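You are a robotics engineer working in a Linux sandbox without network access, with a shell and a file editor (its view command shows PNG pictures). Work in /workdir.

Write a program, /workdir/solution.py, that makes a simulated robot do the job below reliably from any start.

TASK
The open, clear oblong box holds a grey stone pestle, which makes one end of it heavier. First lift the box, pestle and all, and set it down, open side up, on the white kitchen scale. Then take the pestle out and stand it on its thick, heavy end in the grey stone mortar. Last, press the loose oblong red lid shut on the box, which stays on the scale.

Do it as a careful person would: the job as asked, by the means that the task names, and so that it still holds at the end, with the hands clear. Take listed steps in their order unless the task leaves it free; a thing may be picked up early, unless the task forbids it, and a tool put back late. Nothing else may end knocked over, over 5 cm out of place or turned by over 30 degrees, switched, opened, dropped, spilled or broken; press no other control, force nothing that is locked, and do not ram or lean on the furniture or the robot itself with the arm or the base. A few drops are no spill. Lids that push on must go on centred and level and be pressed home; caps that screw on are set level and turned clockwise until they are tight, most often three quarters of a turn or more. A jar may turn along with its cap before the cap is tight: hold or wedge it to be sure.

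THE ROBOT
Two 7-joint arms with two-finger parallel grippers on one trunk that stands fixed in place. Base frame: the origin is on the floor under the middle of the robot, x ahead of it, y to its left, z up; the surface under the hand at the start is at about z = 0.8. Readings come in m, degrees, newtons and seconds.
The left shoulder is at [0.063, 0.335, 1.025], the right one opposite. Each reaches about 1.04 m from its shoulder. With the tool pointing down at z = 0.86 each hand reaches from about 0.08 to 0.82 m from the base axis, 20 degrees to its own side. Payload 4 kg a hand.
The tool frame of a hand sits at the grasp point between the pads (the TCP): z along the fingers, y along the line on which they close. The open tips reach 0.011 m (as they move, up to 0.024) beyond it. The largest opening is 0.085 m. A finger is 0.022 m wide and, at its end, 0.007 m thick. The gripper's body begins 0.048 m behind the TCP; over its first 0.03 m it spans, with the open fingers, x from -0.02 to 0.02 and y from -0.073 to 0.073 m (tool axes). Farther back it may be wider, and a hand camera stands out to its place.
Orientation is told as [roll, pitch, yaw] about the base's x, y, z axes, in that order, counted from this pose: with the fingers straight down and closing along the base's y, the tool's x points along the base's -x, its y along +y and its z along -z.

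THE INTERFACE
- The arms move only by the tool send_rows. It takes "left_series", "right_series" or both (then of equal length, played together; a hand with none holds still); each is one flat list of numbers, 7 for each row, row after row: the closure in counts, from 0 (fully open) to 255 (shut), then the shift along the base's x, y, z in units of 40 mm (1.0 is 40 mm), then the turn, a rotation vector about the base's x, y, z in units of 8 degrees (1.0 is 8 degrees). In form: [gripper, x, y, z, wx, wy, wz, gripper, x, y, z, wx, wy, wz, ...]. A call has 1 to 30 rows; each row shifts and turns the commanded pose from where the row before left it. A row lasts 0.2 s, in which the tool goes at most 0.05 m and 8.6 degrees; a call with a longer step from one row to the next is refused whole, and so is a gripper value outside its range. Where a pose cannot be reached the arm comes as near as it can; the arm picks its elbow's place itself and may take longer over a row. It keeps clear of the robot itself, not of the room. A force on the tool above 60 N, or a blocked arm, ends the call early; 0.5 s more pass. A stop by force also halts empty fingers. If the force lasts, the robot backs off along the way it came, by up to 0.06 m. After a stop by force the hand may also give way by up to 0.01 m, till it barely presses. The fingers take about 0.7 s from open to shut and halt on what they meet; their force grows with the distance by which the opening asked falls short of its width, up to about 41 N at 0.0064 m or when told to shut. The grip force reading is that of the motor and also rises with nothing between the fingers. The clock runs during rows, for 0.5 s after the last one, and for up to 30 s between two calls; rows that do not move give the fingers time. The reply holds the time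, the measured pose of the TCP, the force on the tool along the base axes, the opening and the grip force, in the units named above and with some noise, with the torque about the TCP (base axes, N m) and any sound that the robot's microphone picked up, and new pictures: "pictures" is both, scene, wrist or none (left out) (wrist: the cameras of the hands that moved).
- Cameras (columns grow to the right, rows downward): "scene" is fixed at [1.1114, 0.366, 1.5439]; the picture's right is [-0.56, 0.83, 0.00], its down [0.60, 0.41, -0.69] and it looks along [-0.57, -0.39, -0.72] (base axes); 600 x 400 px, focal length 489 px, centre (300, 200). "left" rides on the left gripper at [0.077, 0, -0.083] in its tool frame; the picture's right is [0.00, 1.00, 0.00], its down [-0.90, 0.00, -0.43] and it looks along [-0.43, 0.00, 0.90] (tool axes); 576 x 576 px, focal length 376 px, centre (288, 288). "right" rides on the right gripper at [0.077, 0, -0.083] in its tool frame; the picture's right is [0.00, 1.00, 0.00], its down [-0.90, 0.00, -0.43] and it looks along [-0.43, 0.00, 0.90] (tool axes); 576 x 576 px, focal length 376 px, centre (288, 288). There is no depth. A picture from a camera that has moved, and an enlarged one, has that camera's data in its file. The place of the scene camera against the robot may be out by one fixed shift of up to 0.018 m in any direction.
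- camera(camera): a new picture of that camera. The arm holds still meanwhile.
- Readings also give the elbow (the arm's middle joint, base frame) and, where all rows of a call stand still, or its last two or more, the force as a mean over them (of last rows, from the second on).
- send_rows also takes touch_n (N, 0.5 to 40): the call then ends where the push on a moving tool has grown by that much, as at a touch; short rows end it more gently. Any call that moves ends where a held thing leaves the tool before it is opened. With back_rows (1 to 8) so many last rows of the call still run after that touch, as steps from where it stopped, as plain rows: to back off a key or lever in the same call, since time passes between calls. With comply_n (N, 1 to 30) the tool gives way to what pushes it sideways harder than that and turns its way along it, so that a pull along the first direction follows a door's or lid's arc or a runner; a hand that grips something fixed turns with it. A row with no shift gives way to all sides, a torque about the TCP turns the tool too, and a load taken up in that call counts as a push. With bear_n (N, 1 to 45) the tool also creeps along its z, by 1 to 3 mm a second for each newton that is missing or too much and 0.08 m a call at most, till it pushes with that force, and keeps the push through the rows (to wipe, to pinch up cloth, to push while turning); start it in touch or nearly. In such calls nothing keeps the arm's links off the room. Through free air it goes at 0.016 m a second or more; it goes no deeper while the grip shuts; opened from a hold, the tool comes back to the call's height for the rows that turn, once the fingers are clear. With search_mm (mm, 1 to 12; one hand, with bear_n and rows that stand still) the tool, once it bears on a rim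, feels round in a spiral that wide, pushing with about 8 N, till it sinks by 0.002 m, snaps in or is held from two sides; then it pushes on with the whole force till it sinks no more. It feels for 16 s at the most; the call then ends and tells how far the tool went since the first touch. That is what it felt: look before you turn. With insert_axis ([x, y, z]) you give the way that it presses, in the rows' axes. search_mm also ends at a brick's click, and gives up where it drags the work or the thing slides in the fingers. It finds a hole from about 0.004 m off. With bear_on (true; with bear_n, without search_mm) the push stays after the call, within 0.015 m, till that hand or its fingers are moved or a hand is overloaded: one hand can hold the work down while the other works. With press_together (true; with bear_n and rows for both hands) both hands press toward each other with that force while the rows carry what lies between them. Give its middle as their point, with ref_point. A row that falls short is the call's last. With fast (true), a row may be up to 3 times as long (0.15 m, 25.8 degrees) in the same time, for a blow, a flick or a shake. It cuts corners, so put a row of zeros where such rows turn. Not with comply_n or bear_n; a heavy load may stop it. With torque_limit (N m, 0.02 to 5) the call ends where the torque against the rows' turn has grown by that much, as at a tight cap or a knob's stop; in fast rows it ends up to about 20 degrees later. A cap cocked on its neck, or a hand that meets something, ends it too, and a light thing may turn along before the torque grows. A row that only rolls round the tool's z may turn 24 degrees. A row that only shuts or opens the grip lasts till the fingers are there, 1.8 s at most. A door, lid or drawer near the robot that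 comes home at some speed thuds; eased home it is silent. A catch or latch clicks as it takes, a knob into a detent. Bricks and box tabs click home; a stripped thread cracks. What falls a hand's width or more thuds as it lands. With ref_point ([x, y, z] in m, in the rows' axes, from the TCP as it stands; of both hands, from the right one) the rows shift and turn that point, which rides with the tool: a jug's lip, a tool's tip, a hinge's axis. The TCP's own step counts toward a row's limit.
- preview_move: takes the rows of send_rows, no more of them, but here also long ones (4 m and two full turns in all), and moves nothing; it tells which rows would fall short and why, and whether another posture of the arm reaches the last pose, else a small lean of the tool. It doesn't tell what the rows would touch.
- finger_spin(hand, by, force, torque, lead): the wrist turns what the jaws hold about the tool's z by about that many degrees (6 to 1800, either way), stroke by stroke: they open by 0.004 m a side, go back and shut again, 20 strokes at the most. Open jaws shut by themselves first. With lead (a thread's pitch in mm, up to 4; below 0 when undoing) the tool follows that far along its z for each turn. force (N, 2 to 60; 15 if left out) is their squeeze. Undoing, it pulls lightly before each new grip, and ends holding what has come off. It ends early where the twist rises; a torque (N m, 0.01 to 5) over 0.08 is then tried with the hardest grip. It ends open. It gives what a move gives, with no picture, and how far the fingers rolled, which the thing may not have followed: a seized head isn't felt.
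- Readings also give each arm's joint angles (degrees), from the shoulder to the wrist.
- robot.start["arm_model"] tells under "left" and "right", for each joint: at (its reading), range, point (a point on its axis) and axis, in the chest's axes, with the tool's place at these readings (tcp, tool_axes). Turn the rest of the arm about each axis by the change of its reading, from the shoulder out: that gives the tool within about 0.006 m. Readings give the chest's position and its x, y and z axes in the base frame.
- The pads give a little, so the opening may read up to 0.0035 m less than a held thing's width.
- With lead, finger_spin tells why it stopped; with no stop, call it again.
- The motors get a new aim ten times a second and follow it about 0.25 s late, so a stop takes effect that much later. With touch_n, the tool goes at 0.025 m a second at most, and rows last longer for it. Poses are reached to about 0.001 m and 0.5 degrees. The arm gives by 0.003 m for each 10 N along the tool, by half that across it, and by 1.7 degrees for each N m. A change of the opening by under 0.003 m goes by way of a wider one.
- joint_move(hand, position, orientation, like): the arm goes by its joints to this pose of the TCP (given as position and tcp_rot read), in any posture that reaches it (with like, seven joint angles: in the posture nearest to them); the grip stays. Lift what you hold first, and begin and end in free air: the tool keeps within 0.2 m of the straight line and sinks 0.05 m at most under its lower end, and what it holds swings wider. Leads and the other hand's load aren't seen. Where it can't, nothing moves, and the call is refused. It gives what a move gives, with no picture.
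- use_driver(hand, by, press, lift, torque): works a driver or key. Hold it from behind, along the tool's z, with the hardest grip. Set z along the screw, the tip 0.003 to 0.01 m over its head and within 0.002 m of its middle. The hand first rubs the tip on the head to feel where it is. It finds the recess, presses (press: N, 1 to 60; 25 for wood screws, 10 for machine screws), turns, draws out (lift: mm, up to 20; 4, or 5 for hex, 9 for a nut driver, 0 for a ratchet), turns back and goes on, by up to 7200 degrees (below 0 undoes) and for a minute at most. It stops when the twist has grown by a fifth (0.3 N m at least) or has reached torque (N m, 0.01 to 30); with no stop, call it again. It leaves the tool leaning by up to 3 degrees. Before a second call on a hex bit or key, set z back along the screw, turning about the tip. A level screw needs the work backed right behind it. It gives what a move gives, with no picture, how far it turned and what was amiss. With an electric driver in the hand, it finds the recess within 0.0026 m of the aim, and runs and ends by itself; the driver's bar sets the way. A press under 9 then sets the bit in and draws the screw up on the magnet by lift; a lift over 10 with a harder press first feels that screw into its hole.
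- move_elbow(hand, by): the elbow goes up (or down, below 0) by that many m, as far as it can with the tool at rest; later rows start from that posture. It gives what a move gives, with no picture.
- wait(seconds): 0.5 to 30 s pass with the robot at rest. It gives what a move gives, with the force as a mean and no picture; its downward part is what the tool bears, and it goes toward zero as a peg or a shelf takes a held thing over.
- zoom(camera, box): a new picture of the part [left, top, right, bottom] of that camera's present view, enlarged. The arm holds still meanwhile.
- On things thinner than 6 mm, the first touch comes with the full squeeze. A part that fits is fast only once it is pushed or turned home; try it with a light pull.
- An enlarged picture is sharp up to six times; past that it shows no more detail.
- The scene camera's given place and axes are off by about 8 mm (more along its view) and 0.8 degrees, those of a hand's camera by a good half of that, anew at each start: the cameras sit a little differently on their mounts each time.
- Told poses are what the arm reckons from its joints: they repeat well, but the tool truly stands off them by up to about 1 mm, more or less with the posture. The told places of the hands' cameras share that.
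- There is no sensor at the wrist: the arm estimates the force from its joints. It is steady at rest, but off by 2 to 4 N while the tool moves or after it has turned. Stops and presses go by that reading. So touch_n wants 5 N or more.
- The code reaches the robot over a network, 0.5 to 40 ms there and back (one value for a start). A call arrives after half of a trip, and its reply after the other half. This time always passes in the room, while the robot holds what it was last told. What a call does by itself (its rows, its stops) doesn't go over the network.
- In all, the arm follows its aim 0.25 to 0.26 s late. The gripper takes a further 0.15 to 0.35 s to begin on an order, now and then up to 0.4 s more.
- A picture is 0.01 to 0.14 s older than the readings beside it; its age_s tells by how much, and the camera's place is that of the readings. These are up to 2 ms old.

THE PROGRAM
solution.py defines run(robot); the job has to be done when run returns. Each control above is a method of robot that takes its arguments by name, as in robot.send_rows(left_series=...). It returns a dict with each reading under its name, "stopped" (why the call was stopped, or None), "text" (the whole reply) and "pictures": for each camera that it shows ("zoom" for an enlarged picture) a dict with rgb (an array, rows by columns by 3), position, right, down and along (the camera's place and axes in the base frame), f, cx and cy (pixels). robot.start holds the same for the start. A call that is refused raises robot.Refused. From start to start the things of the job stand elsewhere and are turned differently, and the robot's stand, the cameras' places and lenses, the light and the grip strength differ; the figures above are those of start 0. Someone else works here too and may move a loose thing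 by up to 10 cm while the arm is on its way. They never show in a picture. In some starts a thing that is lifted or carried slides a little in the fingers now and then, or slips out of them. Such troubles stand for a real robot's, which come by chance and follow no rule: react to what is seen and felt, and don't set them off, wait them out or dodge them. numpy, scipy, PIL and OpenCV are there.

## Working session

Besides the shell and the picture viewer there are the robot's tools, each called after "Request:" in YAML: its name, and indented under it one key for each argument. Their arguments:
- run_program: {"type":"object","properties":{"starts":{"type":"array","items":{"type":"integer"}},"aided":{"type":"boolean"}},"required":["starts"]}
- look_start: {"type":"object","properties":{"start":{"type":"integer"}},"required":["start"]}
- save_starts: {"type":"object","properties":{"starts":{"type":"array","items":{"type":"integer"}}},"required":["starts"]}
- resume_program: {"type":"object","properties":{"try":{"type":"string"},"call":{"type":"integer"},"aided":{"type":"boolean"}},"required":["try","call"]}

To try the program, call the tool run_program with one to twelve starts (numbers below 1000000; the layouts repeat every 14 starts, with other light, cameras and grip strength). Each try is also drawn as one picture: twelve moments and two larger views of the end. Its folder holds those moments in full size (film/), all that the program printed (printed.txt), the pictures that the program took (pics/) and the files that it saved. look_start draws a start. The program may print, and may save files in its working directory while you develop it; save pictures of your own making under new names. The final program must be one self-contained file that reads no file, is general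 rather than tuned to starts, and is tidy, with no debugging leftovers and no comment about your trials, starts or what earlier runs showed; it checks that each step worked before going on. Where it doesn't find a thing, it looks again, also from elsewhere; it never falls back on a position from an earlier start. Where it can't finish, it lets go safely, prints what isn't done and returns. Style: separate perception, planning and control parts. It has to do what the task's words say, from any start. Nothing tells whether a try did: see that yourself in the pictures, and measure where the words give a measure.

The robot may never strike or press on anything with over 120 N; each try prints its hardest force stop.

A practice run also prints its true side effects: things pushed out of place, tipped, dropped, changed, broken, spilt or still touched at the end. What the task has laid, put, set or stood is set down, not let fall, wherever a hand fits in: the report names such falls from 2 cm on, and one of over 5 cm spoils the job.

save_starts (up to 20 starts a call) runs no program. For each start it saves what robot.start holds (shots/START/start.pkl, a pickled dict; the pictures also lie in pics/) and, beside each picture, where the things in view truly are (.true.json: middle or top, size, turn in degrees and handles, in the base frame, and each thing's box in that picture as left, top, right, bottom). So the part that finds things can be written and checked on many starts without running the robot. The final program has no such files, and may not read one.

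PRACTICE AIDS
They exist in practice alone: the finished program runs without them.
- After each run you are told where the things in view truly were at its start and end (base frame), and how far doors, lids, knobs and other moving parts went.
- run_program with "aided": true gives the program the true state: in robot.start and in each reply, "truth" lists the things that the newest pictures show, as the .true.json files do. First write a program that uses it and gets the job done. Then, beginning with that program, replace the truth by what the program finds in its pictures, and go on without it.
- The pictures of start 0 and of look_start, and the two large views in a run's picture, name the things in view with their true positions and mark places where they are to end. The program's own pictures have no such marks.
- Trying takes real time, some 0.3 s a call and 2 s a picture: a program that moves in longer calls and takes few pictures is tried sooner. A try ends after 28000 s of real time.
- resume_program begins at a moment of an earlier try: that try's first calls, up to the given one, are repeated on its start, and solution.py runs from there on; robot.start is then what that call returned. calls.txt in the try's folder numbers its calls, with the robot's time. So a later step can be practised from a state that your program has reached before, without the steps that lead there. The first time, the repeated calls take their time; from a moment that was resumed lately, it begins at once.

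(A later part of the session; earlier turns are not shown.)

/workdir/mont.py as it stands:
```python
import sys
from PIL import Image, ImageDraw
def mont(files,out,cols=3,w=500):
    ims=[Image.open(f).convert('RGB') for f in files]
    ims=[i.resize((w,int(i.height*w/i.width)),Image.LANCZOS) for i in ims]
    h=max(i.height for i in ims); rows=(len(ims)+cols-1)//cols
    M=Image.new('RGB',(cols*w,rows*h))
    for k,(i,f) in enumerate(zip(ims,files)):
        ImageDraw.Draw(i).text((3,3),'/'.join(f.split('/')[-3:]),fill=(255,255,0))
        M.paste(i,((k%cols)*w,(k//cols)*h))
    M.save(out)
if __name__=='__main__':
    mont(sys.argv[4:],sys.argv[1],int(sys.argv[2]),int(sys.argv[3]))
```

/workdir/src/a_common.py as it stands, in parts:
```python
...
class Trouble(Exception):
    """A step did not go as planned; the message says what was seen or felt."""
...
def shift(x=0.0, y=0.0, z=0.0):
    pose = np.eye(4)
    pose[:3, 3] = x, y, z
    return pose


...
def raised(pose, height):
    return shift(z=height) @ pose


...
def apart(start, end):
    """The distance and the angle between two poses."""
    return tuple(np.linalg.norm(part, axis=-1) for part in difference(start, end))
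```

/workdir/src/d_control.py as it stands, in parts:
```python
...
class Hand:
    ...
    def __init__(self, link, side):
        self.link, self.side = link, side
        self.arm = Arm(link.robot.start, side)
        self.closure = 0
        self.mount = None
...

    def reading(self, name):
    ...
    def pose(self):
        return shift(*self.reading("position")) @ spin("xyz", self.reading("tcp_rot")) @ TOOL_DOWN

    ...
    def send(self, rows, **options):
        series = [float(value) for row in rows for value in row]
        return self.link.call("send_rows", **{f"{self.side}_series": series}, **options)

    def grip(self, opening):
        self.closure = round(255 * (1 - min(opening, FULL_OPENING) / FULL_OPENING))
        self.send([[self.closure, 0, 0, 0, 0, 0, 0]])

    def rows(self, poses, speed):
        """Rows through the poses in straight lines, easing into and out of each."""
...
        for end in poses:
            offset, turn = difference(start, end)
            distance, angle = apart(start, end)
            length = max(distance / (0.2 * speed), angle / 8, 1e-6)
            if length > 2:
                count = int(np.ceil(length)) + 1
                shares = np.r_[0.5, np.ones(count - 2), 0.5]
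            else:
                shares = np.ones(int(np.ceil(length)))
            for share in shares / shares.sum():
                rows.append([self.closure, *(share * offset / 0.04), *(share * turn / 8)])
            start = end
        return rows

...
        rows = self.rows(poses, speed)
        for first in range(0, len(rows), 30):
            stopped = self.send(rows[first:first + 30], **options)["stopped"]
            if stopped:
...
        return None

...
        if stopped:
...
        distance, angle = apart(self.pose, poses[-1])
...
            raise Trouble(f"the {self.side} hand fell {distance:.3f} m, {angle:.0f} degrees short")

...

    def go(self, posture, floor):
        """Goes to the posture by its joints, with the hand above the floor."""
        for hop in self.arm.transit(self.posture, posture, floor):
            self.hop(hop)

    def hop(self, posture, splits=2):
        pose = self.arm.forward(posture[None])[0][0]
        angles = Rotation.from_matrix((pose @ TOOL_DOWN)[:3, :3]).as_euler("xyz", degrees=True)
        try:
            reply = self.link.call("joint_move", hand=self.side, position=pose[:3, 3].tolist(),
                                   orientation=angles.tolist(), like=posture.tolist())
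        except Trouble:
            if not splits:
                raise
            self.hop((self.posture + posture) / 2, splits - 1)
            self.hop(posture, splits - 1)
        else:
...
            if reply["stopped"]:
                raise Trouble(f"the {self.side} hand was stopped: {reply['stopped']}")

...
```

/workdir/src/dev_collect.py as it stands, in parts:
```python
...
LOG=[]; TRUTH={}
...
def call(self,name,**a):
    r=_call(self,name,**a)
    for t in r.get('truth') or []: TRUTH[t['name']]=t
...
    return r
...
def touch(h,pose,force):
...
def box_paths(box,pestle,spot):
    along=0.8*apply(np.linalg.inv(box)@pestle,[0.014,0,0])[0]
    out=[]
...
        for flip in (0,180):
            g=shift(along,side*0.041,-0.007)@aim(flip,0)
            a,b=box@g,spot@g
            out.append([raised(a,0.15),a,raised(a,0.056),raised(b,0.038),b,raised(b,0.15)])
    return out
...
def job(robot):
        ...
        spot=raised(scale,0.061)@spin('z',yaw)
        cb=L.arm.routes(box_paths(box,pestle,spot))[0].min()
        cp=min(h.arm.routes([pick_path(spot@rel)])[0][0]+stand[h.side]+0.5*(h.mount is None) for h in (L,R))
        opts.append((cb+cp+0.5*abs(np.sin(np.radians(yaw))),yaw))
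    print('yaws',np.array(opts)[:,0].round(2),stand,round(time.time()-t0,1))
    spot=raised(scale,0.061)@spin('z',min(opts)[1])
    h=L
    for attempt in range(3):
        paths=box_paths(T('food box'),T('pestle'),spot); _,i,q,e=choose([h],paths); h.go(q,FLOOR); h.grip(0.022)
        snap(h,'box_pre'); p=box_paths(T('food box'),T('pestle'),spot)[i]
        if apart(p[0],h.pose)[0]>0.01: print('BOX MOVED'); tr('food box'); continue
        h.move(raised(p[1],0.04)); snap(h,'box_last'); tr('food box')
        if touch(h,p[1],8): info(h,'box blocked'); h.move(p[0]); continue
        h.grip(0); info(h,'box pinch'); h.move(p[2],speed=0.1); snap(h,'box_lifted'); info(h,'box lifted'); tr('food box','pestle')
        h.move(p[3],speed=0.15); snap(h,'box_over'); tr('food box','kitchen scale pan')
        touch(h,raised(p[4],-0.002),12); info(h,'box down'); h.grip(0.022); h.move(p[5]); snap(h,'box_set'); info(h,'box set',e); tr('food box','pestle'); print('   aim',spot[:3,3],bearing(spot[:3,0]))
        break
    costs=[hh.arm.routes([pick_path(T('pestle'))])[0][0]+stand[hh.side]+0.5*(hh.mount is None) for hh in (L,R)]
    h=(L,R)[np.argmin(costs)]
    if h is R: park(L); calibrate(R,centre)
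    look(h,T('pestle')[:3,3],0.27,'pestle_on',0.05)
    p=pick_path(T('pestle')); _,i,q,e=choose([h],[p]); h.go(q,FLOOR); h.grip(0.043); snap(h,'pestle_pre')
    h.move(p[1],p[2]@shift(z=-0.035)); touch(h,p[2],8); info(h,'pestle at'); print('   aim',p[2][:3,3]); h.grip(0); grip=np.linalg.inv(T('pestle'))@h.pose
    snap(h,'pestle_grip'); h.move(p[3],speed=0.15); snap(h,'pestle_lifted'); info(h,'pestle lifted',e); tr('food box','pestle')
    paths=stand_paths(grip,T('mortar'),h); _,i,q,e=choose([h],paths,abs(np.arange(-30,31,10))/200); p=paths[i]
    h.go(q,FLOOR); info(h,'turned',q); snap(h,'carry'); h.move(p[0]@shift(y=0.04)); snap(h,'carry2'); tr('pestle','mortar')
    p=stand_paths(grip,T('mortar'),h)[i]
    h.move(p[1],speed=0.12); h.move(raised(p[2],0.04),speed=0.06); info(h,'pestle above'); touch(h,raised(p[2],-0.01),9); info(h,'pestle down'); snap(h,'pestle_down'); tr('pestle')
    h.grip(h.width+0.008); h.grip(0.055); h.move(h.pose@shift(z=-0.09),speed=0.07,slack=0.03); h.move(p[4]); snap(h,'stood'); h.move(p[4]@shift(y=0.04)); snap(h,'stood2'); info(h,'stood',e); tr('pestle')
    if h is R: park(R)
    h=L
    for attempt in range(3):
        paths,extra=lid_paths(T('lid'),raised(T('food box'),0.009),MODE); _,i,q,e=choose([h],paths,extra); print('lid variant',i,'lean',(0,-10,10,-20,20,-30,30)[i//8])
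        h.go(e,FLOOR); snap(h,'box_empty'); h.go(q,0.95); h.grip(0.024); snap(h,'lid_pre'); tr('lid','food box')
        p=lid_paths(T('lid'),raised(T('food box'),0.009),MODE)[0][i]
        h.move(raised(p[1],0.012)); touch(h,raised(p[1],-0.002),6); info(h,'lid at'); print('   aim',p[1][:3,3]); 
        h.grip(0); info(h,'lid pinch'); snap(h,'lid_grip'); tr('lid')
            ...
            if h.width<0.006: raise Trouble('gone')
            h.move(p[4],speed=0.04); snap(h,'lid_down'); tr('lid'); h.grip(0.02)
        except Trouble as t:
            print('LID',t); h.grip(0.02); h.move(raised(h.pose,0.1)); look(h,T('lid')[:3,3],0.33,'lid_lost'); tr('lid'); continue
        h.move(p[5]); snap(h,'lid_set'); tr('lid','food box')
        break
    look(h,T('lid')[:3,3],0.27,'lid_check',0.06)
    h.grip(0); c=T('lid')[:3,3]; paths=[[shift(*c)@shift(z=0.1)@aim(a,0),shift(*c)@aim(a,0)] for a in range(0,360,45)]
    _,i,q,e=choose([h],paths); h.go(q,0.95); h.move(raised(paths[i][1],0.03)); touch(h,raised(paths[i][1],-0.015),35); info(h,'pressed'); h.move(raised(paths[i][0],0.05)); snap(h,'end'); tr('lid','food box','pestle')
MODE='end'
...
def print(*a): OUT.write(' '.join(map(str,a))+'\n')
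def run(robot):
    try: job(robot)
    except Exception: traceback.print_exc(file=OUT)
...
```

```bash
cd /workdir
python3 - <<'E'
s=open('src/d_control.py').read()
s=s.replace("""        self.mount = None
""","""        self.mount = None
        self.aimed = self.pose
""")
s=s.replace("rows, start = [], self.pose","rows, start = [], self.aimed")
a=s.index("    def move(self"); b=s.index("    def go(self")
s=s[:a]+'''    def follow(self, poses, speed, **options):
        """Goes through the poses in straight lines; returns why it was stopped, if it was."""
        rows = self.rows(poses, speed)
        for first in range(0, len(rows), 30):
            stopped = self.send(rows[first:first + 30], **options)["stopped"]
            if stopped:
                self.aimed = self.pose
                return stopped
        self.aimed = poses[-1]
        return None

    def move(self, *poses, speed=0.2, slack=0.01):
        """Goes through the poses in free air, and checks that it got there."""
        stopped = self.follow(poses, speed)
        if stopped:
            raise Trouble(f"the {self.side} hand was {stopped}")
        distance, angle = apart(self.pose, poses[-1])
        if distance > slack or angle > 4:
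            self.aimed = self.pose
            raise Trouble(f"the {self.side} hand fell {distance:.3f} m, {angle:.0f} degrees short")

    def feel(self, pose, force):
        """Creeps toward the pose; tells whether a touch of that force ended the way."""
        return bool(self.follow([pose], 0.022, touch_n=force))

'''+s[b:]
s=s.replace("""        else:
            if reply["stopped"]:""","""        else:
            self.aimed = self.pose if reply["stopped"] else pose
            if reply["stopped"]:""")
open('src/d_control.py','w').write(s)
s=open('src/dev_collect.py').read()
s=s.replace("return bool(h.send(h.rows([pose],0.022)[:30],touch_n=force)['stopped'])","return h.feel(pose,force)")
s=s.replace("h.move(h.pose@shift(z=-0.09),speed=0.1)","h.move(h.pose@shift(z=-0.09),speed=0.07,slack=0.03)")
s=s.replace("h.move(shift(*p[1][:2,3],h.pose[2,3]+0.0003)@shift(*-p[1][:3,3])@p[1]); h.grip(0)","h.grip(0)")
s=s.replace("touch(h,raised(paths[i][1],0.0),38)","touch(h,raised(paths[i][1],-0.015),35)")
s=s.replace("for side in (1,-1):","for side in (-1,):").replace("h.grip(0.025)","h.grip(0.022)").replace("raised(a,0.05),raised(b,0.032)","raised(a,0.056),raised(b,0.038)")
s=s.replace("    if r.get('stopped'): print('   stop',name,r['stopped'][:70])","    if r.get('stopped'): print('   stop',name,r['stopped'][11:90])")
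s=s.replace("    pickle.dump(LOG,open('log.pkl','wb'))","    pickle.dump(LOG,open('log.pkl','wb')); open('out.txt','w').write(OUT.getvalue()); sys.stdout=sys.__stdout__")
s=s.replace("def run(robot):\n","import io,sys\nOUT=io.StringIO()\ndef print(*a): OUT.write(' '.join(map(str,a))+'\\n')\ndef run(robot):\n").replace("traceback.print_exc(file=__import__('sys').stdout)","traceback.print_exc(file=OUT)").replace("; sys.stdout=sys.__stdout__","")
open('src/dev_collect.py','w').write(s)
E
cat src/a_common.py src/c_planning.py src/d_control.py src/dev_collect.py > solution.py; python3 -c "import ast;ast.parse(open('solution.py').read())"
```

```text
(no output)
```

Request:
run_program:
  starts: [99,100,101,102,103,104,106,109,111]
  aided: true

```text
start 99: the program ran to its end; ended at 143 s after 100 calls; force stops 0; side effects: none; picture: runs/026_start99/film.png
truly, at the start (base frame, m): food box middle [0.682, 0.19, 0.83], turned -139.0 degrees; kitchen scale pan top [0.557, -0.02, 0.818], turned -135.0 degrees; pestle middle [0.682, 0.188, 0.843], turned -130.0 degrees; tongs middle [0.382, -0.149, 0.815], turned -43.0 degrees; kitchen scale tare button middle [0.445, 0.015, 0.819], slid to -0.0 (shut 0.0, open 0.002); kitchen scale middle [0.544, -0.007, 0.809], turned -135.0 degrees; soup spoon middle [0.569, -0.23, 0.809], turned -131.0 degrees
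truly, at the end (base frame, m): food box middle [0.556, -0.016, 0.848], turned -104.0 degrees; pestle middle [0.888, -0.119, 0.899], turned -31.0 degrees; lid middle [0.556, -0.017, 0.879], turned -104.0 degrees; kitchen scale middle [0.544, -0.007, 0.809], turned -135.0 degrees; kitchen scale tare button middle [0.445, 0.015, 0.819], slid to -0.0 (shut 0.0, open 0.002); bean tub lid middle [0.746, -0.201, 0.897], turned -135.0 degrees; tongs middle [0.382, -0.149, 0.815], turned -43.0 degrees; bean tub middle [0.746, -0.201, 0.85], turned -135.0 degrees; soup spoon middle [0.569, -0.23, 0.809], turned -131.0 degrees; mortar middle [0.891, -0.119, 0.845], turned -55.0 degrees; steel mixing bowl middle [0.658, -0.375, 0.845], turned -135.0 degrees; starch tub lid middle [0.863, -0.297, 0.897], turned -135.0 degrees
truly, parts that move: kitchen scale tare button slides from 0 (shut) to 2 (open) mm: -0 at the start, -0 to -0 on the way, -0 at the end

start 100: the program ran to its end; ended at 52 s after 38 calls; force stops 0; side effects: none; picture: runs/026_start100/film.png
truly, at the start (base frame, m): food box middle [0.647, 0.225, 0.83], turned -139.0 degrees; kitchen scale pan top [0.522, 0.016, 0.818], turned -135.0 degrees; pestle middle [0.646, 0.224, 0.843], turned -130.0 degrees; mortar top [0.957, -0.055, 0.824], turned 18.0 degrees; tongs middle [0.347, -0.114, 0.815], turned -43.0 degrees; soup spoon middle [0.534, -0.194, 0.809], turned -131.0 degrees; kitchen scale middle [0.509, 0.028, 0.809], turned -135.0 degrees; kitchen scale tare button middle [0.409, 0.05, 0.819], slid to -0.0 (shut 0.0, open 0.002); bean tub lid middle [0.711, -0.166, 0.897], turned -135.0 degrees; bean tub middle [0.711, -0.166, 0.85], turned -135.0 degrees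; steel mixing bowl middle [0.622, -0.339, 0.845], turned -135.0 degrees; leaf shred middle [0.724, 0.389, 0.801]; leaf shred middle [0.73, 0.381, 0.801]; lid middle [0.757, 0.092, 0.818], turned -135.0 degrees; starch tub lid middle [0.827, -0.262, 0.897], turned -135.0 degrees
truly, at the end (base frame, m): food box middle [0.647, 0.223, 0.83], turned -139.0 degrees; kitchen scale pan top [0.522, 0.016, 0.818], turned -135.0 degrees; pestle middle [0.647, 0.222, 0.843], turned -130.0 degrees; mortar top [0.957, -0.055, 0.824], turned 18.0 degrees; lid middle [0.757, 0.092, 0.818], turned -135.0 degrees; kitchen scale middle [0.509, 0.028, 0.809], turned -135.0 degrees; glass paste bowl middle [0.888, 0.292, 0.832], turned -135.0 degrees; kitchen scale tare button middle [0.409, 0.05, 0.819], slid to -0.0 (shut 0.0, open 0.002); bean tub lid middle [0.711, -0.166, 0.897], turned -135.0 degrees; bean tub middle [0.711, -0.166, 0.85], turned -135.0 degrees
truly, parts that move: kitchen scale tare button slides from 0 (shut) to 2 (open) mm: -0 at the start, -0 to -0 on the way, -0 at the end

start 101: the program ran to its end; ended at 146 s after 110 calls; force stops 0; side effects: none; picture: runs/026_start101/film.png
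truly, at the start (base frame, m): food box middle [0.682, 0.26, 0.83], turned -139.0 degrees; kitchen scale pan top [0.557, 0.051, 0.818], turned -135.0 degrees; pestle middle [0.682, 0.259, 0.843], turned -130.0 degrees; mortar top [0.978, -0.125, 0.824], turned 61.0 degrees; tongs middle [0.382, -0.078, 0.815], turned -43.0 degrees; soup spoon middle [0.569, -0.159, 0.809], turned -131.0 degrees; kitchen scale tare button middle [0.445, 0.086, 0.819], slid to -0.0 (shut 0.0, open 0.002); kitchen scale middle [0.544, 0.064, 0.809], turned -135.0 degrees; bean tub lid middle [0.746, -0.131, 0.897], turned -135.0 degrees; leaf shred middle [0.759, 0.425, 0.801]; leaf shred middle [0.765, 0.416, 0.801]; steel mixing bowl middle [0.658, -0.304, 0.845], turned -135.0 degrees; bean tub middle [0.746, -0.131, 0.85], turned -135.0 degrees; lid middle [0.792, 0.127, 0.818], turned -135.0 degrees
truly, at the end (base frame, m): food box middle [0.561, 0.052, 0.848], turned 46.0 degrees; pestle middle [0.973, -0.128, 0.899], turned 20.0 degrees; mortar top [0.978, -0.125, 0.824], turned 61.0 degrees; lid middle [0.561, 0.052, 0.877], turned -135.0 degrees; kitchen scale middle [0.544, 0.064, 0.809], turned -135.0 degrees; kitchen scale tare button middle [0.445, 0.086, 0.819], slid to -0.0 (shut 0.0, open 0.002); bean tub lid middle [0.746, -0.131, 0.897], turned -135.0 degrees; tongs middle [0.382, -0.078, 0.815], turned -43.0 degrees; bean tub middle [0.746, -0.131, 0.85], turned -135.0 degrees; soup spoon middle [0.569, -0.159, 0.809], turned -131.0 degrees; steel mixing bowl middle [0.658, -0.304, 0.845], turned -135.0 degrees; starch tub lid middle [0.853, -0.232, 0.897], turned -132.0 degrees
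truly, parts that move: kitchen scale tare button slides from 0 (shut) to 2 (open) mm: -0 at the start, -0 to -0 on the way, -0 at the end

start 102: the program ran to its end; ended at 93 s after 65 calls; force stops 0; side effects: none; picture: runs/026_start102/film.png
truly, at the start (base frame, m): food box middle [0.717, 0.155, 0.83], turned -139.0 degrees; kitchen scale pan top [0.593, -0.055, 0.818], turned -135.0 degrees; pestle middle [0.717, 0.153, 0.843], turned -130.0 degrees; mortar top [0.994, -0.109, 0.824], turned 133.0 degrees; tongs middle [0.417, -0.184, 0.815], turned -43.0 degrees; kitchen scale tare button middle [0.48, -0.02, 0.819], slid to -0.0 (shut 0.0, open 0.002); soup spoon middle [0.605, -0.265, 0.809], turned -131.0 degrees; kitchen scale middle [0.58, -0.042, 0.809], turned -135.0 degrees; bean tub lid middle [0.781, -0.237, 0.897], turned -135.0 degrees
truly, at the end (base frame, m): food box middle [0.587, -0.061, 0.848], turned -80.0 degrees; kitchen scale pan top [0.593, -0.055, 0.818], turned -135.0 degrees; pestle middle [0.59, -0.062, 0.862], turned -72.0 degrees; mortar top [0.994, -0.109, 0.824], turned 133.0 degrees; kitchen scale middle [0.58, -0.042, 0.809], turned -135.0 degrees; kitchen scale tare button middle [0.48, -0.02, 0.819], slid to -0.0 (shut 0.0, open 0.002); bean tub lid middle [0.781, -0.237, 0.897], turned -135.0 degrees; tongs middle [0.417, -0.184, 0.815], turned -43.0 degrees; lid middle [0.827, 0.021, 0.818], turned -135.0 degrees; bean tub middle [0.781, -0.237, 0.85], turned -135.0 degrees; soup spoon middle [0.605, -0.265, 0.809], turned -131.0 degrees; steel mixing bowl middle [0.693, -0.41, 0.845], turned -135.0 degrees; starch tub lid middle [0.898, -0.332, 0.897], turned -135.0 degrees
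truly, parts that move: kitchen scale tare button slides from 0 (shut) to 2 (open) mm: -0 at the start, -0 to -0 on the way, -0 at the end

start 103: the program ran to its end; ended at 54 s after 38 calls; force stops 0; side effects: none; picture: runs/026_start103/film.png
truly, at the start (base frame, m): food box middle [0.647, 0.225, 0.83], turned -139.0 degrees; kitchen scale pan top [0.522, 0.016, 0.818], turned -135.0 degrees; pestle middle [0.646, 0.224, 0.843], turned -130.0 degrees; mortar top [0.906, 0.042, 0.824], turned 125.0 degrees; tongs middle [0.347, -0.114, 0.815], turned -43.0 degrees; kitchen scale tare button middle [0.409, 0.05, 0.819], slid to -0.0 (shut 0.0, open 0.002); kitchen scale middle [0.509, 0.028, 0.809], turned -135.0 degrees; soup spoon middle [0.534, -0.194, 0.809], turned -131.0 degrees; bean tub lid middle [0.711, -0.166, 0.897], turned -135.0 degrees; bean tub middle [0.711, -0.166, 0.85], turned -135.0 degrees; leaf shred middle [0.724, 0.389, 0.801]; leaf shred middle [0.73, 0.381, 0.801]; steel mixing bowl middle [0.622, -0.339, 0.845], turned -135.0 degrees; lid middle [0.757, 0.092, 0.818], turned -135.0 degrees
truly, at the end (base frame, m): food box middle [0.647, 0.219, 0.83], turned -133.0 degrees; kitchen scale pan top [0.522, 0.016, 0.818], turned -135.0 degrees; pestle middle [0.647, 0.217, 0.843], turned -124.0 degrees; mortar top [0.906, 0.042, 0.824], turned 125.0 degrees; lid middle [0.757, 0.092, 0.818], turned -135.0 degrees; kitchen scale middle [0.509, 0.028, 0.809], turned -135.0 degrees; glass paste bowl middle [0.888, 0.292, 0.832], turned -135.0 degrees; kitchen scale tare button middle [0.409, 0.05, 0.819], slid to -0.0 (shut 0.0, open 0.002); bean paste lump middle [0.907, 0.311, 0.811]; bean paste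 lump middle [0.92, 0.275, 0.812]; mortar middle [0.906, 0.042, 0.845], turned 125.0 degrees; untied leaf parcel middle [0.951, 0.439, 0.811]; bean tub lid middle [0.711, -0.166, 0.897], turned -135.0 degrees; oval platter middle [0.935, 0.526, 0.818], turned -151.0 degrees; dough lump middle [0.889, 0.571, 0.81]; untied leaf parcel middle [0.983, 0.468, 0.81]
truly, parts that move: kitchen scale tare button slides from 0 (shut) to 2 (open) mm: -0 at the start, -0 to -0 on the way, -0 at the end

start 104: the program ran to its end; ended at 50 s after 38 calls; force stops 0; side effects: none; picture: runs/026_start104/film.png
truly, at the start (base frame, m): food box middle [0.682, 0.19, 0.83], turned -139.0 degrees; kitchen scale pan top [0.557, -0.02, 0.818], turned -135.0 degrees; pestle middle [0.682, 0.188, 0.843], turned -130.0 degrees; mortar top [0.912, -0.14, 0.824], turned 31.0 degrees; tongs middle [0.382, -0.149, 0.815], turned -43.0 degrees; soup spoon middle [0.569, -0.23, 0.809], turned -131.0 degrees; kitchen scale tare button middle [0.445, 0.015, 0.819], slid to -0.0 (shut 0.0, open 0.002); kitchen scale middle [0.544, -0.007, 0.809], turned -135.0 degrees; bean tub lid middle [0.746, -0.201, 0.897], turned -135.0 degrees; steel mixing bowl middle [0.658, -0.375, 0.845], turned -135.0 degrees; bean tub middle [0.746, -0.201, 0.85], turned -135.0 degrees
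truly, at the end (base frame, m): food box middle [0.602, 0.043, 0.848], turned -74.0 degrees; pestle middle [0.604, 0.042, 0.861], turned -64.0 degrees; mortar top [0.912, -0.14, 0.824], turned 31.0 degrees; kitchen scale middle [0.543, -0.008, 0.809], turned -135.0 degrees; tongs middle [0.382, -0.149, 0.815], turned -43.0 degrees; soup spoon middle [0.569, -0.23, 0.809], turned -131.0 degrees; bean tub lid middle [0.746, -0.201, 0.897], turned -135.0 degrees; bean tub middle [0.746, -0.201, 0.85], turned -135.0 degrees; lid middle [0.792, 0.057, 0.818], turned -135.0 degrees; steel mixing bowl middle [0.658, -0.375, 0.845], turned -135.0 degrees; mortar middle [0.912, -0.14, 0.845], turned 31.0 degrees; starch tub lid middle [0.863, -0.297, 0.897], turned -135.0 degrees
truly, parts that move: kitchen scale tare button slides from 0 (shut) to 2 (open) mm: -0 at the start, -0 to -0 on the way, -0 at the end

start 106: the program ran to its end; ended at 164 s after 111 calls; force stops 0; side effects: none; picture: runs/026_start106/film.png
truly, at the start (base frame, m): food box middle [0.682, 0.261, 0.83], turned -139.0 degrees; kitchen scale pan top [0.557, 0.051, 0.818], turned -135.0 degrees; pestle middle [0.682, 0.259, 0.843], turned -130.0 degrees; mortar top [0.993, -0.138, 0.824], turned 175.0 degrees; kitchen scale tare button middle [0.445, 0.086, 0.819], slid to -0.0 (shut 0.0, open 0.002); tongs middle [0.382, -0.078, 0.815], turned -43.0 degrees; kitchen scale middle [0.544, 0.064, 0.809], turned -135.0 degrees; soup spoon middle [0.569, -0.159, 0.809], turned -131.0 degrees; leaf shred middle [0.759, 0.425, 0.801]; leaf shred middle [0.765, 0.416, 0.801]; lid middle [0.792, 0.127, 0.818], turned -135.0 degrees
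truly, at the end (base frame, m): food box middle [0.56, 0.05, 0.848], turned 45.0 degrees; pestle middle [0.988, -0.14, 0.899], turned 19.0 degrees; mortar top [0.993, -0.138, 0.824], turned 175.0 degrees; lid middle [0.56, 0.05, 0.877], turned -135.0 degrees; kitchen scale middle [0.544, 0.064, 0.809], turned -135.0 degrees; kitchen scale tare button middle [0.445, 0.086, 0.819], slid to -0.0 (shut 0.0, open 0.002); bean tub lid middle [0.746, -0.131, 0.897], turned -135.0 degrees; tongs middle [0.382, -0.078, 0.815], turned -43.0 degrees; bean tub middle [0.746, -0.131, 0.85], turned -135.0 degrees; soup spoon middle [0.569, -0.159, 0.809], turned -131.0 degrees; steel mixing bowl middle [0.658, -0.304, 0.845], turned -135.0 degrees; starch tub lid middle [0.861, -0.227, 0.897], turned -134.0 degrees
truly, parts that move: kitchen scale tare button slides from 0 (shut) to 2 (open) mm: -0 at the start, -0 to -0 on the way, -0 at the end

start 109: the program ran to its end; ended at 129 s after 99 calls; force stops 0; side effects: none; picture: runs/026_start109/film.png
truly, at the start (base frame, m): food box middle [0.398, 0.616, 0.83], turned -94.0 degrees; kitchen scale pan top [0.458, 0.38, 0.818], turned -90.0 degrees; pestle middle [0.399, 0.615, 0.843], turned -85.0 degrees; mortar top [0.838, 0.596, 0.824], turned 176.0 degrees; tongs middle [0.426, 0.165, 0.815], turned 2.0 degrees; kitchen scale tare button middle [0.354, 0.325, 0.819], slid to -0.0 (shut 0.0, open 0.002); kitchen scale middle [0.44, 0.38, 0.809], turned -90.0 degrees; soup spoon middle [0.615, 0.24, 0.809], turned -86.0 degrees; lid middle [0.57, 0.6, 0.818], turned -90.0 degrees; leaf shred middle [0.347, 0.785, 0.801]; leaf shred middle [0.337, 0.787, 0.801]
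truly, at the end (base frame, m): food box middle [0.456, 0.38, 0.848], turned -89.0 degrees; kitchen scale pan top [0.458, 0.38, 0.818], turned -90.0 degrees; pestle middle [0.834, 0.593, 0.899], turned 16.0 degrees; mortar top [0.838, 0.596, 0.824], turned 176.0 degrees; lid middle [0.458, 0.38, 0.883], turned -89.0 degrees; kitchen scale middle [0.44, 0.38, 0.809], turned -90.0 degrees; kitchen scale tare button middle [0.354, 0.325, 0.819], slid to -0.0 (shut 0.0, open 0.002); bean tub lid middle [0.72, 0.385, 0.897], turned -90.0 degrees; tongs middle [0.426, 0.165, 0.815], turned 2.0 degrees; bean tub middle [0.72, 0.385, 0.85], turned -90.0 degrees; soup spoon middle [0.615, 0.24, 0.809], turned -86.0 degrees; steel mixing bowl middle [0.78, 0.2, 0.845], turned -90.0 degrees; starch tub lid middle [0.87, 0.4, 0.897], turned -90.0 degrees
truly, parts that move: kitchen scale tare button slides from 0 (shut) to 2 (open) mm: -0 at the start, -0 to -0 on the way, -0 at the end

start 111: the program ran to its end; ended at 125 s after 99 calls; force stops 0; side effects: none; picture: runs/026_start111/film.png
truly, at the start (base frame, m): food box middle [0.348, 0.666, 0.83], turned -94.0 degrees; kitchen scale pan top [0.408, 0.43, 0.818], turned -90.0 degrees; pestle middle [0.349, 0.665, 0.843], turned -85.0 degrees; tongs middle [0.376, 0.215, 0.815], turned 2.0 degrees; kitchen scale middle [0.39, 0.43, 0.809], turned -90.0 degrees; kitchen scale tare button middle [0.304, 0.375, 0.819], slid to -0.0 (shut 0.0, open 0.002); bean tub lid middle [0.67, 0.435, 0.897], turned -90.0 degrees; soup spoon middle [0.565, 0.29, 0.809], turned -86.0 degrees; lid middle [0.52, 0.65, 0.818], turned -90.0 degrees; bean tub middle [0.67, 0.435, 0.85], turned -90.0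 degrees; steel mixing bowl middle [0.73, 0.25, 0.845], turned -90.0 degrees
truly, at the end (base frame, m): food box middle [0.414, 0.428, 0.848], turned 89.0 degrees; pestle middle [0.805, 0.647, 0.899], turned 20.0 degrees; lid middle [0.414, 0.428, 0.877], turned -91.0 degrees; kitchen scale middle [0.39, 0.43, 0.809], turned -90.0 degrees; kitchen scale tare button middle [0.304, 0.375, 0.819], slid to -0.0 (shut 0.0, open 0.002); bean tub lid middle [0.67, 0.435, 0.897], turned -90.0 degrees; tongs middle [0.376, 0.215, 0.815], turned 2.0 degrees; bean tub middle [0.67, 0.435, 0.85], turned -90.0 degrees; soup spoon middle [0.565, 0.29, 0.809], turned -86.0 degrees; steel mixing bowl middle [0.73, 0.25, 0.845], turned -90.0 degrees; starch tub lid middle [0.82, 0.45, 0.897], turned -90.0 degrees
truly, parts that move: kitchen scale tare button slides from 0 (shut) to 2 (open) mm: -0 at the start, -0 to -0 on the way, -0 at the end
```

```bash
cd /workdir; for r in runs/026*; do echo $r; grep -E "MOVED|blocked|LID|Trouble|Error|variant|pressed|pestle down" $r/out.txt | cut -c1-130; tail -3 $r/out.txt | cut -c1-100; done
```

```text
runs/026_start100
    raise Trouble(f"the {self.side} hand was {stopped}")
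<run_path>.Trouble: the left hand was stopped in row 1 (left hand): the held thing left the tool; the commanded pose is now the me
  File "solution.py", line 306, in move
    raise Trouble(f"the {self.side} hand was {stopped}")
<run_path>.Trouble: the left hand was stopped in row 1 (left hand): the held thing left the tool; th
runs/026_start101
100s pestle down right [ 0.9678 -0.129   0.9277] w 0.0283 F [1.3 0.  1.2] q [  9.  65.   2.  59.  43. -22. -37.] 
lid variant 27 lean -20
145s pressed left [0.5613 0.0524 0.906 ] w 0.0 F [0.1 0.6 2.7] q [ 29.  42.  -0.  71.   0.  67. -29.] 
   T lid [0.561, 0.052, 0.877] -135.0 0
   T food box [0.561, 0.052, 0.848] 46.0 0
   T pestle [0.973, -0.128, 0.899] 20.0 93
runs/026_start102
    raise Trouble(f"the {self.side} hand was {stopped}")
<run_path>.Trouble: the right hand was stopped in row 8 (right hand): the held thing left the tool; the commanded pose is now the 
  File "solution.py", line 306, in move
    raise Trouble(f"the {self.side} hand was {stopped}")
<run_path>.Trouble: the right hand was stopped in row 8 (right hand): the held thing left the tool; 
runs/026_start103
    raise Trouble(f"the {self.side} hand was {stopped}")
<run_path>.Trouble: the left hand was stopped in row 1 (left hand): the held thing left the tool; the commanded pose is now the me
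  File "solution.py", line 306, in move
    raise Trouble(f"the {self.side} hand was {stopped}")
<run_path>.Trouble: the left hand was stopped in row 1 (left hand): the held thing left the tool; th
runs/026_start104
    raise Trouble(f"the {self.side} hand was {stopped}")
<run_path>.Trouble: the left hand was stopped in row 13 (left hand): the held thing left the tool; the commanded pose is now the m
  File "solution.py", line 306, in move
    raise Trouble(f"the {self.side} hand was {stopped}")
<run_path>.Trouble: the left hand was stopped in row 13 (left hand): the held thing left the tool; t
runs/026_start106
116s pestle down right [ 0.9816 -0.1418  0.9272] w 0.0284 F [ 2.2 -0.4  1.7] q [  7.  67.   2.  55.  48. -20. -42.] 
lid variant 27 lean -20
163s pressed left [0.5602 0.0507 0.9059] w 0.0 F [-0.2 -0.1  2.6] q [ 29.  42.  -0.  71.  -0.  67. -29.] 
   T lid [0.56, 0.05, 0.877] -135.0 0
   T food box [0.56, 0.05, 0.848] 45.0 0
   T pestle [0.988, -0.14, 0.899] 19.0 93
runs/026_start109
86s pestle down left [0.8279 0.5914 0.9066] w 0.0285 F [ 0.3  0.1 -1.2] q [-18.  56.   1.  92.   0. -41.  -1.] 
lid variant 2 lean 0
128s pressed left [0.4579 0.3803 0.9131] w 0.0 F [-0.5 -2.1  2.1] q [ -7.  21.   0. 107.  -0.  52.   8.] 
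   T lid [0.458, 0.38, 0.883] -89.0 7
   T food box [0.456, 0.38, 0.848] -89.0 0
   T pestle [0.834, 0.593, 0.899] 16.0 93
runs/026_start111
83s pestle down left [0.7962 0.6478 0.9036] w 0.0284 F [-0.9  0.8  1.2] q [-23.  56.   1.  94.   0. -44.  -1.] 
lid variant 3 lean 0
124s pressed left [0.4145 0.4285 0.9051] w 0.0 F [-0.6  0.4  3.7] q [-14.  18.   2. 114.  -1.  48. -28.] 
   T lid [0.414, 0.428, 0.877] -91.0 0
   T food box [0.414, 0.428, 0.848] 89.0 0
   T pestle [0.805, 0.647, 0.899] 20.0 93
runs/026_start99
100s pestle down left [ 0.8822 -0.1162  0.9079] w 0.0279 F [-0.8  0.8  3.9] q [ 29.  68.   1.  60.   0. -21.  -1.] 
lid variant 26 lean -20
141s pressed left [ 0.5558 -0.0161  0.9067] w 0.0 F [-0.3  0.8  2.4] q [34. 46. -1. 62.  1. 71.  9.] 
   T lid [0.556, -0.017, 0.879] -104.0 0
   T food box [0.556, -0.016, 0.848] -104.0 0
   T pestle [0.888, -0.119, 0.899] -31.0 93
```

```bash
cd /workdir && for s in 100 102 103 104; do echo == $s; grep -vE "^  File|^    |Traceback|mortar|pan|yaws" runs/026_start$s/out.txt | tail -n +5 | cut -c1-120; done; for s in 101 106 109 111 99; do echo == $s; sed -n '/pestle above/,$p' runs/026_start$s/out.txt | cut -c1-100; done
```

```text
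== 100
   T food box [0.647, 0.225, 0.83] -139.0 0
50s box pinch left [0.6129 0.2467 0.8575] w 0.0071 F [-1.1  0.5  5.7] q [ 17.  43.  16.  79. -14.  58. -39.] 
51s box lifted left [0.6117 0.2486 0.9102] w 0.0 F [0.6 0.7 0.6] q [ 18.  40.  17.  75. -12.  67. -41.] 
   T food box [0.647, 0.223, 0.83] -139.0 0
   T pestle [0.647, 0.222, 0.843] -130.0 18
   stop send_rows row 1 (left hand): the held thing left the tool; the commanded pose is now the 
<run_path>.Trouble: the left hand was stopped in row 1 (left hand): the held thing left the tool; the commanded pose is 
== 102
   T food box [0.717, 0.155, 0.83] -139.0 0
52s box pinch left [0.6828 0.1768 0.8564] w 0.0077 F [-0.1 -2.5  2.9] q [ 14.  54.   1.  56.  -1.  70. -54.] 
53s box lifted left [0.681  0.1784 0.9095] w 0.0071 F [-0.4 -1.  -4.8] q [ 14.  52.   2.  49.  -1.  79. -54.] 
   T food box [0.714, 0.158, 0.88] -139.0 10
   T pestle [0.715, 0.155, 0.893] -126.0 21
   T food box [0.587, -0.057, 0.879] -75.0 14
   stop send_rows row 11 (left hand): the force on the tool changed by as much as was asked; the 
59s box down left [ 0.5569 -0.0774  0.8773] w 0.0068 F [ 1.1 -0.6  0.8] q [  45.   53.   14.   54.  -11.   73. -138.] 
62s box set left [ 0.556  -0.0758  1.0206] w 0.0219 F [ 0.7 -0.8 -1.6] q [  42.   52.   14.   29.  -12.  100. -140.] [  
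   T food box [0.592, -0.055, 0.848] -75.0 0
   T pestle [0.593, -0.056, 0.861] -65.0 18
   aim [ 0.593 -0.055  0.879] -75.0
76s cal right [ 0.4838 -0.0255  1.0657] w 0.0852 F [ 2.3 -1.1  2.3] q [ 55.  25.  27.  74.  -7.  76. -25.] [ 51.  24.  2
90s pestle at right [ 0.5893 -0.0475  0.8695] w 0.0428 F [1.4 0.3 0. ] q [53. 57. 20. 59. 17. 76. 69.] 
   aim [ 0.589  -0.0474  0.8695]
   stop send_rows row 8 (right hand): the held thing left the tool; the commanded pose is now the
<run_path>.Trouble: the right hand was stopped in row 8 (right hand): the held thing left the tool; the commanded pose i
== 103
   T food box [0.647, 0.225, 0.83] -139.0 0
52s box pinch left [0.6129 0.2466 0.8579] w 0.0073 F [-0.5 -1.1  6.3] q [  7.  43.  -2.  79.   1.  57. 130.] 
54s box lifted left [0.6112 0.2482 0.91  ] w 0.0 F [-2.1  0.  -0.7] q [  8.  40.  -1.  74.   0.  66. 130.] 
   T food box [0.647, 0.219, 0.83] -133.0 0
   T pestle [0.647, 0.217, 0.843] -124.0 18
   stop send_rows row 1 (left hand): the held thing left the tool; the commanded pose is now the 
<run_path>.Trouble: the left hand was stopped in row 1 (left hand): the held thing left the tool; the commanded pose is 
== 104
   T food box [0.682, 0.19, 0.83] -139.0 0
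45s box pinch left [0.6485 0.2115 0.8577] w 0.0072 F [ 0.3 -2.   4.6] q [  2.  50. -18.  68.  15.  64. 118.] 
46s box lifted left [0.6466 0.2132 0.9106] w 0.0092 F [-2.3  0.3  0.5] q [  3.  47. -19.  62.  14.  73. 119.] 
   T food box [0.665, 0.201, 0.845] -139.0 31
   T pestle [0.669, 0.195, 0.855] -122.0 34
   stop send_rows row 13 (left hand): the held thing left the tool; the commanded pose is now the
<run_path>.Trouble: the left hand was stopped in row 13 (left hand): the held thing left the tool; the commanded pose is
== 101
98s pestle above right [ 0.9681 -0.1291  0.9471] w 0.0283 F [ 0.7  1.1 -4.2] q [  8.  64.   2.  59. 
   stop send_rows row 9 (right hand): the force on the tool changed by as much as was asked; the 
100s pestle down right [ 0.9678 -0.129   0.9277] w 0.0283 F [1.3 0.  1.2] q [  9.  65.   2.  59.  43
   T pestle [0.977, -0.126, 0.92] -121.0 89
108s stood right [ 0.9043 -0.2008  1.0603] w 0.0549 F [-0.2 -1.  -1.3] q [ -1.  47.  -4.  76.  56. -
   T pestle [0.973, -0.128, 0.899] 20.0 93
lid variant 27 lean -20
   T lid [0.792, 0.127, 0.818] -135.0 0
   T food box [0.557, 0.05, 0.848] 46.0 0
127s lid at left [0.7302 0.0767 0.8491] w 0.0241 F [-0.8 -0.2  2.7] q [ 16.  54.  -2.  62. -11.  47.
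   aim [0.7304 0.0768 0.8487]
128s lid pinch left [0.7313 0.077  0.85  ] w 0.012 F [-0.9  0.2  3. ] q [ 16.  53.  -2.  62. -11.  4
   T lid [0.793, 0.128, 0.818] -135.0 0
131s lid over left [ 0.4961 -0.0013  0.9371] w 0.012 F [ 0.3  1.  -3.5] q [36. 26.  0. 98. -5. 36. 1
   T lid [0.557, 0.05, 0.903] -134.0 2
   T lid [0.558, 0.049, 0.884] -134.0 9
   T lid [0.56, 0.053, 0.879] -135.0 0
   T food box [0.56, 0.053, 0.848] 46.0 0
   stop send_rows row 11 (left hand): the force on the tool changed by as much as was asked; the 
145s pressed left [0.5613 0.0524 0.906 ] w 0.0 F [0.1 0.6 2.7] q [ 29.  42.  -0.  71.   0.  67. -29.
   T lid [0.561, 0.052, 0.877] -135.0 0
   T food box [0.561, 0.052, 0.848] 46.0 0
   T pestle [0.973, -0.128, 0.899] 20.0 93
== 106
113s pestle above right [ 0.9818 -0.1414  0.9472] w 0.0284 F [-0.3  3.6 -3. ] q [  7.  65.   1.  56.
   stop send_rows row 9 (right hand): the force on the tool changed by as much as was asked; the 
116s pestle down right [ 0.9816 -0.1418  0.9272] w 0.0284 F [ 2.2 -0.4  1.7] q [  7.  67.   2.  55. 
   T pestle [0.992, -0.137, 0.921] -150.0 89
124s stood right [ 0.9185 -0.2116  1.0616] w 0.0544 F [ 0.8 -0.2  0.3] q [ -1.  48.  -4.  72.  58. -
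   T pestle [0.988, -0.14, 0.899] 19.0 93
lid variant 27 lean -20
   T lid [0.792, 0.127, 0.818] -135.0 0
   T food box [0.557, 0.048, 0.848] 45.0 0
145s lid at left [0.7304 0.0762 0.8491] w 0.024 F [-2.9  0.5  1.8] q [ 16.  54.  -2.  62. -11.  47. 
   aim [0.7304 0.0768 0.8487]
146s lid pinch left [0.7309 0.0772 0.8497] w 0.0121 F [-1.4 -0.4  2.7] q [ 16.  53.  -2.  62. -11.  
   T lid [0.792, 0.128, 0.818] -135.0 0
149s lid over left [ 0.4953 -0.0016  0.9375] w 0.0121 F [-0.6  0.8 -3.5] q [35. 26.  0. 98. -6. 36. 
   T lid [0.557, 0.049, 0.906] -135.0 0
   T lid [0.557, 0.048, 0.88] -135.0 1
   T lid [0.559, 0.051, 0.879] -135.0 0
   T food box [0.559, 0.051, 0.848] 45.0 0
   stop send_rows row 11 (left hand): the force on the tool changed by as much as was asked; the 
163s pressed left [0.5602 0.0507 0.9059] w 0.0 F [-0.2 -0.1  2.6] q [ 29.  42.  -0.  71.  -0.  67. -
   T lid [0.56, 0.05, 0.877] -135.0 0
   T food box [0.56, 0.05, 0.848] 45.0 0
   T pestle [0.988, -0.14, 0.899] 19.0 93
== 109
82s pestle above left [0.8277 0.5912 0.9472] w 0.0285 F [ 1.6 -1.6 -1. ] q [-19.  51.   0.  92.   0.
   stop send_rows row 13 (left hand): the force on the tool changed by as much as was asked; the 
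86s pestle down left [0.8279 0.5914 0.9066] w 0.0285 F [ 0.3  0.1 -1.2] q [-18.  56.   1.  92.   0. 
   T pestle [0.837, 0.595, 0.899] -113.0 90
94s stood left [0.7587 0.5274 1.062 ] w 0.0542 F [ 1.6 -0.7  1.2] q [-12.  31.   4. 106.  -6. -30.  
   T pestle [0.834, 0.593, 0.899] 16.0 93
lid variant 2 lean 0
   T lid [0.57, 0.6, 0.818] -90.0 0
   T food box [0.456, 0.381, 0.848] -89.0 0
110s lid at left [0.5698 0.5212 0.8472] w 0.0245 F [-0.9  0.5  4.6] q [-21.  43.   0.  82.  -0.  55.
   aim [0.57   0.521  0.8464]
111s lid pinch left [0.5703 0.5208 0.848 ] w 0.0121 F [-1.5 -0.7  5.6] q [-20.  42.   0.  82.  -0.  
   T lid [0.571, 0.599, 0.818] -90.0 0
114s lid over left [0.4569 0.3017 0.9346] w 0.0121 F [0.3 3.1 0.7] q [  2.  19.  -3. 105.   1.  55. 
   T lid [0.456, 0.38, 0.905] -89.0 0
   T lid [0.457, 0.38, 0.887] -89.0 2
   T lid [0.457, 0.38, 0.883] -89.0 7
   T food box [0.456, 0.38, 0.848] -89.0 0
   stop send_rows row 9 (left hand): the force on the tool changed by as much as was asked; the c
128s pressed left [0.4579 0.3803 0.9131] w 0.0 F [-0.5 -2.1  2.1] q [ -7.  21.   0. 107.  -0.  52.  
   T lid [0.458, 0.38, 0.883] -89.0 7
   T food box [0.456, 0.38, 0.848] -89.0 0
   T pestle [0.834, 0.593, 0.899] 16.0 93
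== 111
79s pestle above left [0.7955 0.6474 0.946 ] w 0.0284 F [-1.1  0.2 -3.5] q [-23.  50.   1.  94.   1.
   stop send_rows row 13 (left hand): the force on the tool changed by as much as was asked; the 
83s pestle down left [0.7962 0.6478 0.9036] w 0.0284 F [-0.9  0.8  1.2] q [-23.  56.   1.  94.   0. 
   T pestle [0.809, 0.649, 0.899] -60.0 90
90s stood left [0.7312 0.5772 1.0604] w 0.0548 F [-1.9  0.1  0.1] q [-16.  30.   4. 108.  -6. -31.  
   T pestle [0.805, 0.647, 0.899] 20.0 93
lid variant 3 lean 0
   T lid [0.52, 0.65, 0.818] -90.0 0
   T food box [0.411, 0.43, 0.848] 90.0 0
105s lid at left [0.52   0.5703 0.8457] w 0.024 F [-1.2 -0.7  3.3] q [-27.  40.   1.  88.  -1.  52. 
   aim [0.52   0.571  0.8464]
106s lid pinch left [0.5203 0.5702 0.8462] w 0.012 F [-1.  -0.4  3.6] q [-27.  40.   1.  88.  -1.  5
   T lid [0.52, 0.649, 0.818] -90.0 0
110s lid over left [0.411  0.3516 0.9349] w 0.012 F [ 0.4 -0.6  0.1] q [ -6.  14.  -3. 113.   1.  53
   T lid [0.411, 0.43, 0.907] -90.0 0
   T lid [0.414, 0.428, 0.885] -90.0 1
   T lid [0.414, 0.428, 0.879] -91.0 0
   T food box [0.414, 0.429, 0.848] 89.0 0
   stop send_rows row 9 (left hand): the force on the tool changed by as much as was asked; the c
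124s pressed left [0.4145 0.4285 0.9051] w 0.0 F [-0.6  0.4  3.7] q [-14.  18.   2. 114.  -1.  48. -
   T lid [0.414, 0.428, 0.877] -91.0 0
   T food box [0.414, 0.428, 0.848] 89.0 0
   T pestle [0.805, 0.647, 0.899] 20.0 93
== 99
97s pestle above left [ 0.8808 -0.1152  0.9459] w 0.0279 F [-0.9 -3.5 -0.4] q [ 29.  64.   0.  60.  
100s pestle down left [ 0.8822 -0.1162  0.9079] w 0.0279 F [-0.8  0.8  3.9] q [ 29.  68.   1.  60.  
   T pestle [0.892, -0.121, 0.899] -174.0 90
109s stood left [ 0.7877 -0.1056  1.0624] w 0.0548 F [ 1.7  0.1 -0.3] q [ 36.  44.   6.  80.  -6. -1
   T pestle [0.888, -0.119, 0.899] -31.0 93
lid variant 26 lean -20
   T lid [0.792, 0.057, 0.818] -135.0 0
   T food box [0.555, -0.019, 0.848] -104.0 0
123s lid at left [0.7306 0.007  0.8487] w 0.0239 F [-1.   0.5  4.3] q [22. 57. -2. 55. -8. 50. 27.] 
   aim [0.7304 0.0068 0.8487]
124s lid pinch left [0.731  0.0068 0.8495] w 0.012 F [-0.2  0.2  4.3] q [22. 57. -2. 55. -8. 50. 27.
   T lid [0.792, 0.057, 0.818] -135.0 0
127s lid over left [ 0.528  -0.0937  0.9379] w 0.012 F [-1.  -1.1 -1.1] q [ 57.  37.  17.  78.  -1. 
   T lid [0.554, -0.019, 0.906] -104.0 1
   T lid [0.554, -0.019, 0.882] -104.0 5
   T lid [0.555, -0.016, 0.879] -104.0 0
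   T food box [0.555, -0.016, 0.848] -104.0 0
   stop send_rows row 11 (left hand): the force on the tool changed by as much as was asked; the 
141s pressed left [ 0.5558 -0.0161  0.9067] w 0.0 F [-0.3  0.8  2.4] q [34. 46. -1. 62.  1. 71.  9.]
   T lid [0.556, -0.017, 0.879] -104.0 0
   T food box [0.556, -0.016, 0.848] -104.0 0
   T pestle [0.888, -0.119, 0.899] -31.0 93
```

```bash
cd /workdir && python3 mont.py tmp/m.png 2 900 runs/026_start100/film.png runs/026_start104/film.png runs/026_start101/film.png runs/026_start102/film.png
```

```text
(no output)
```

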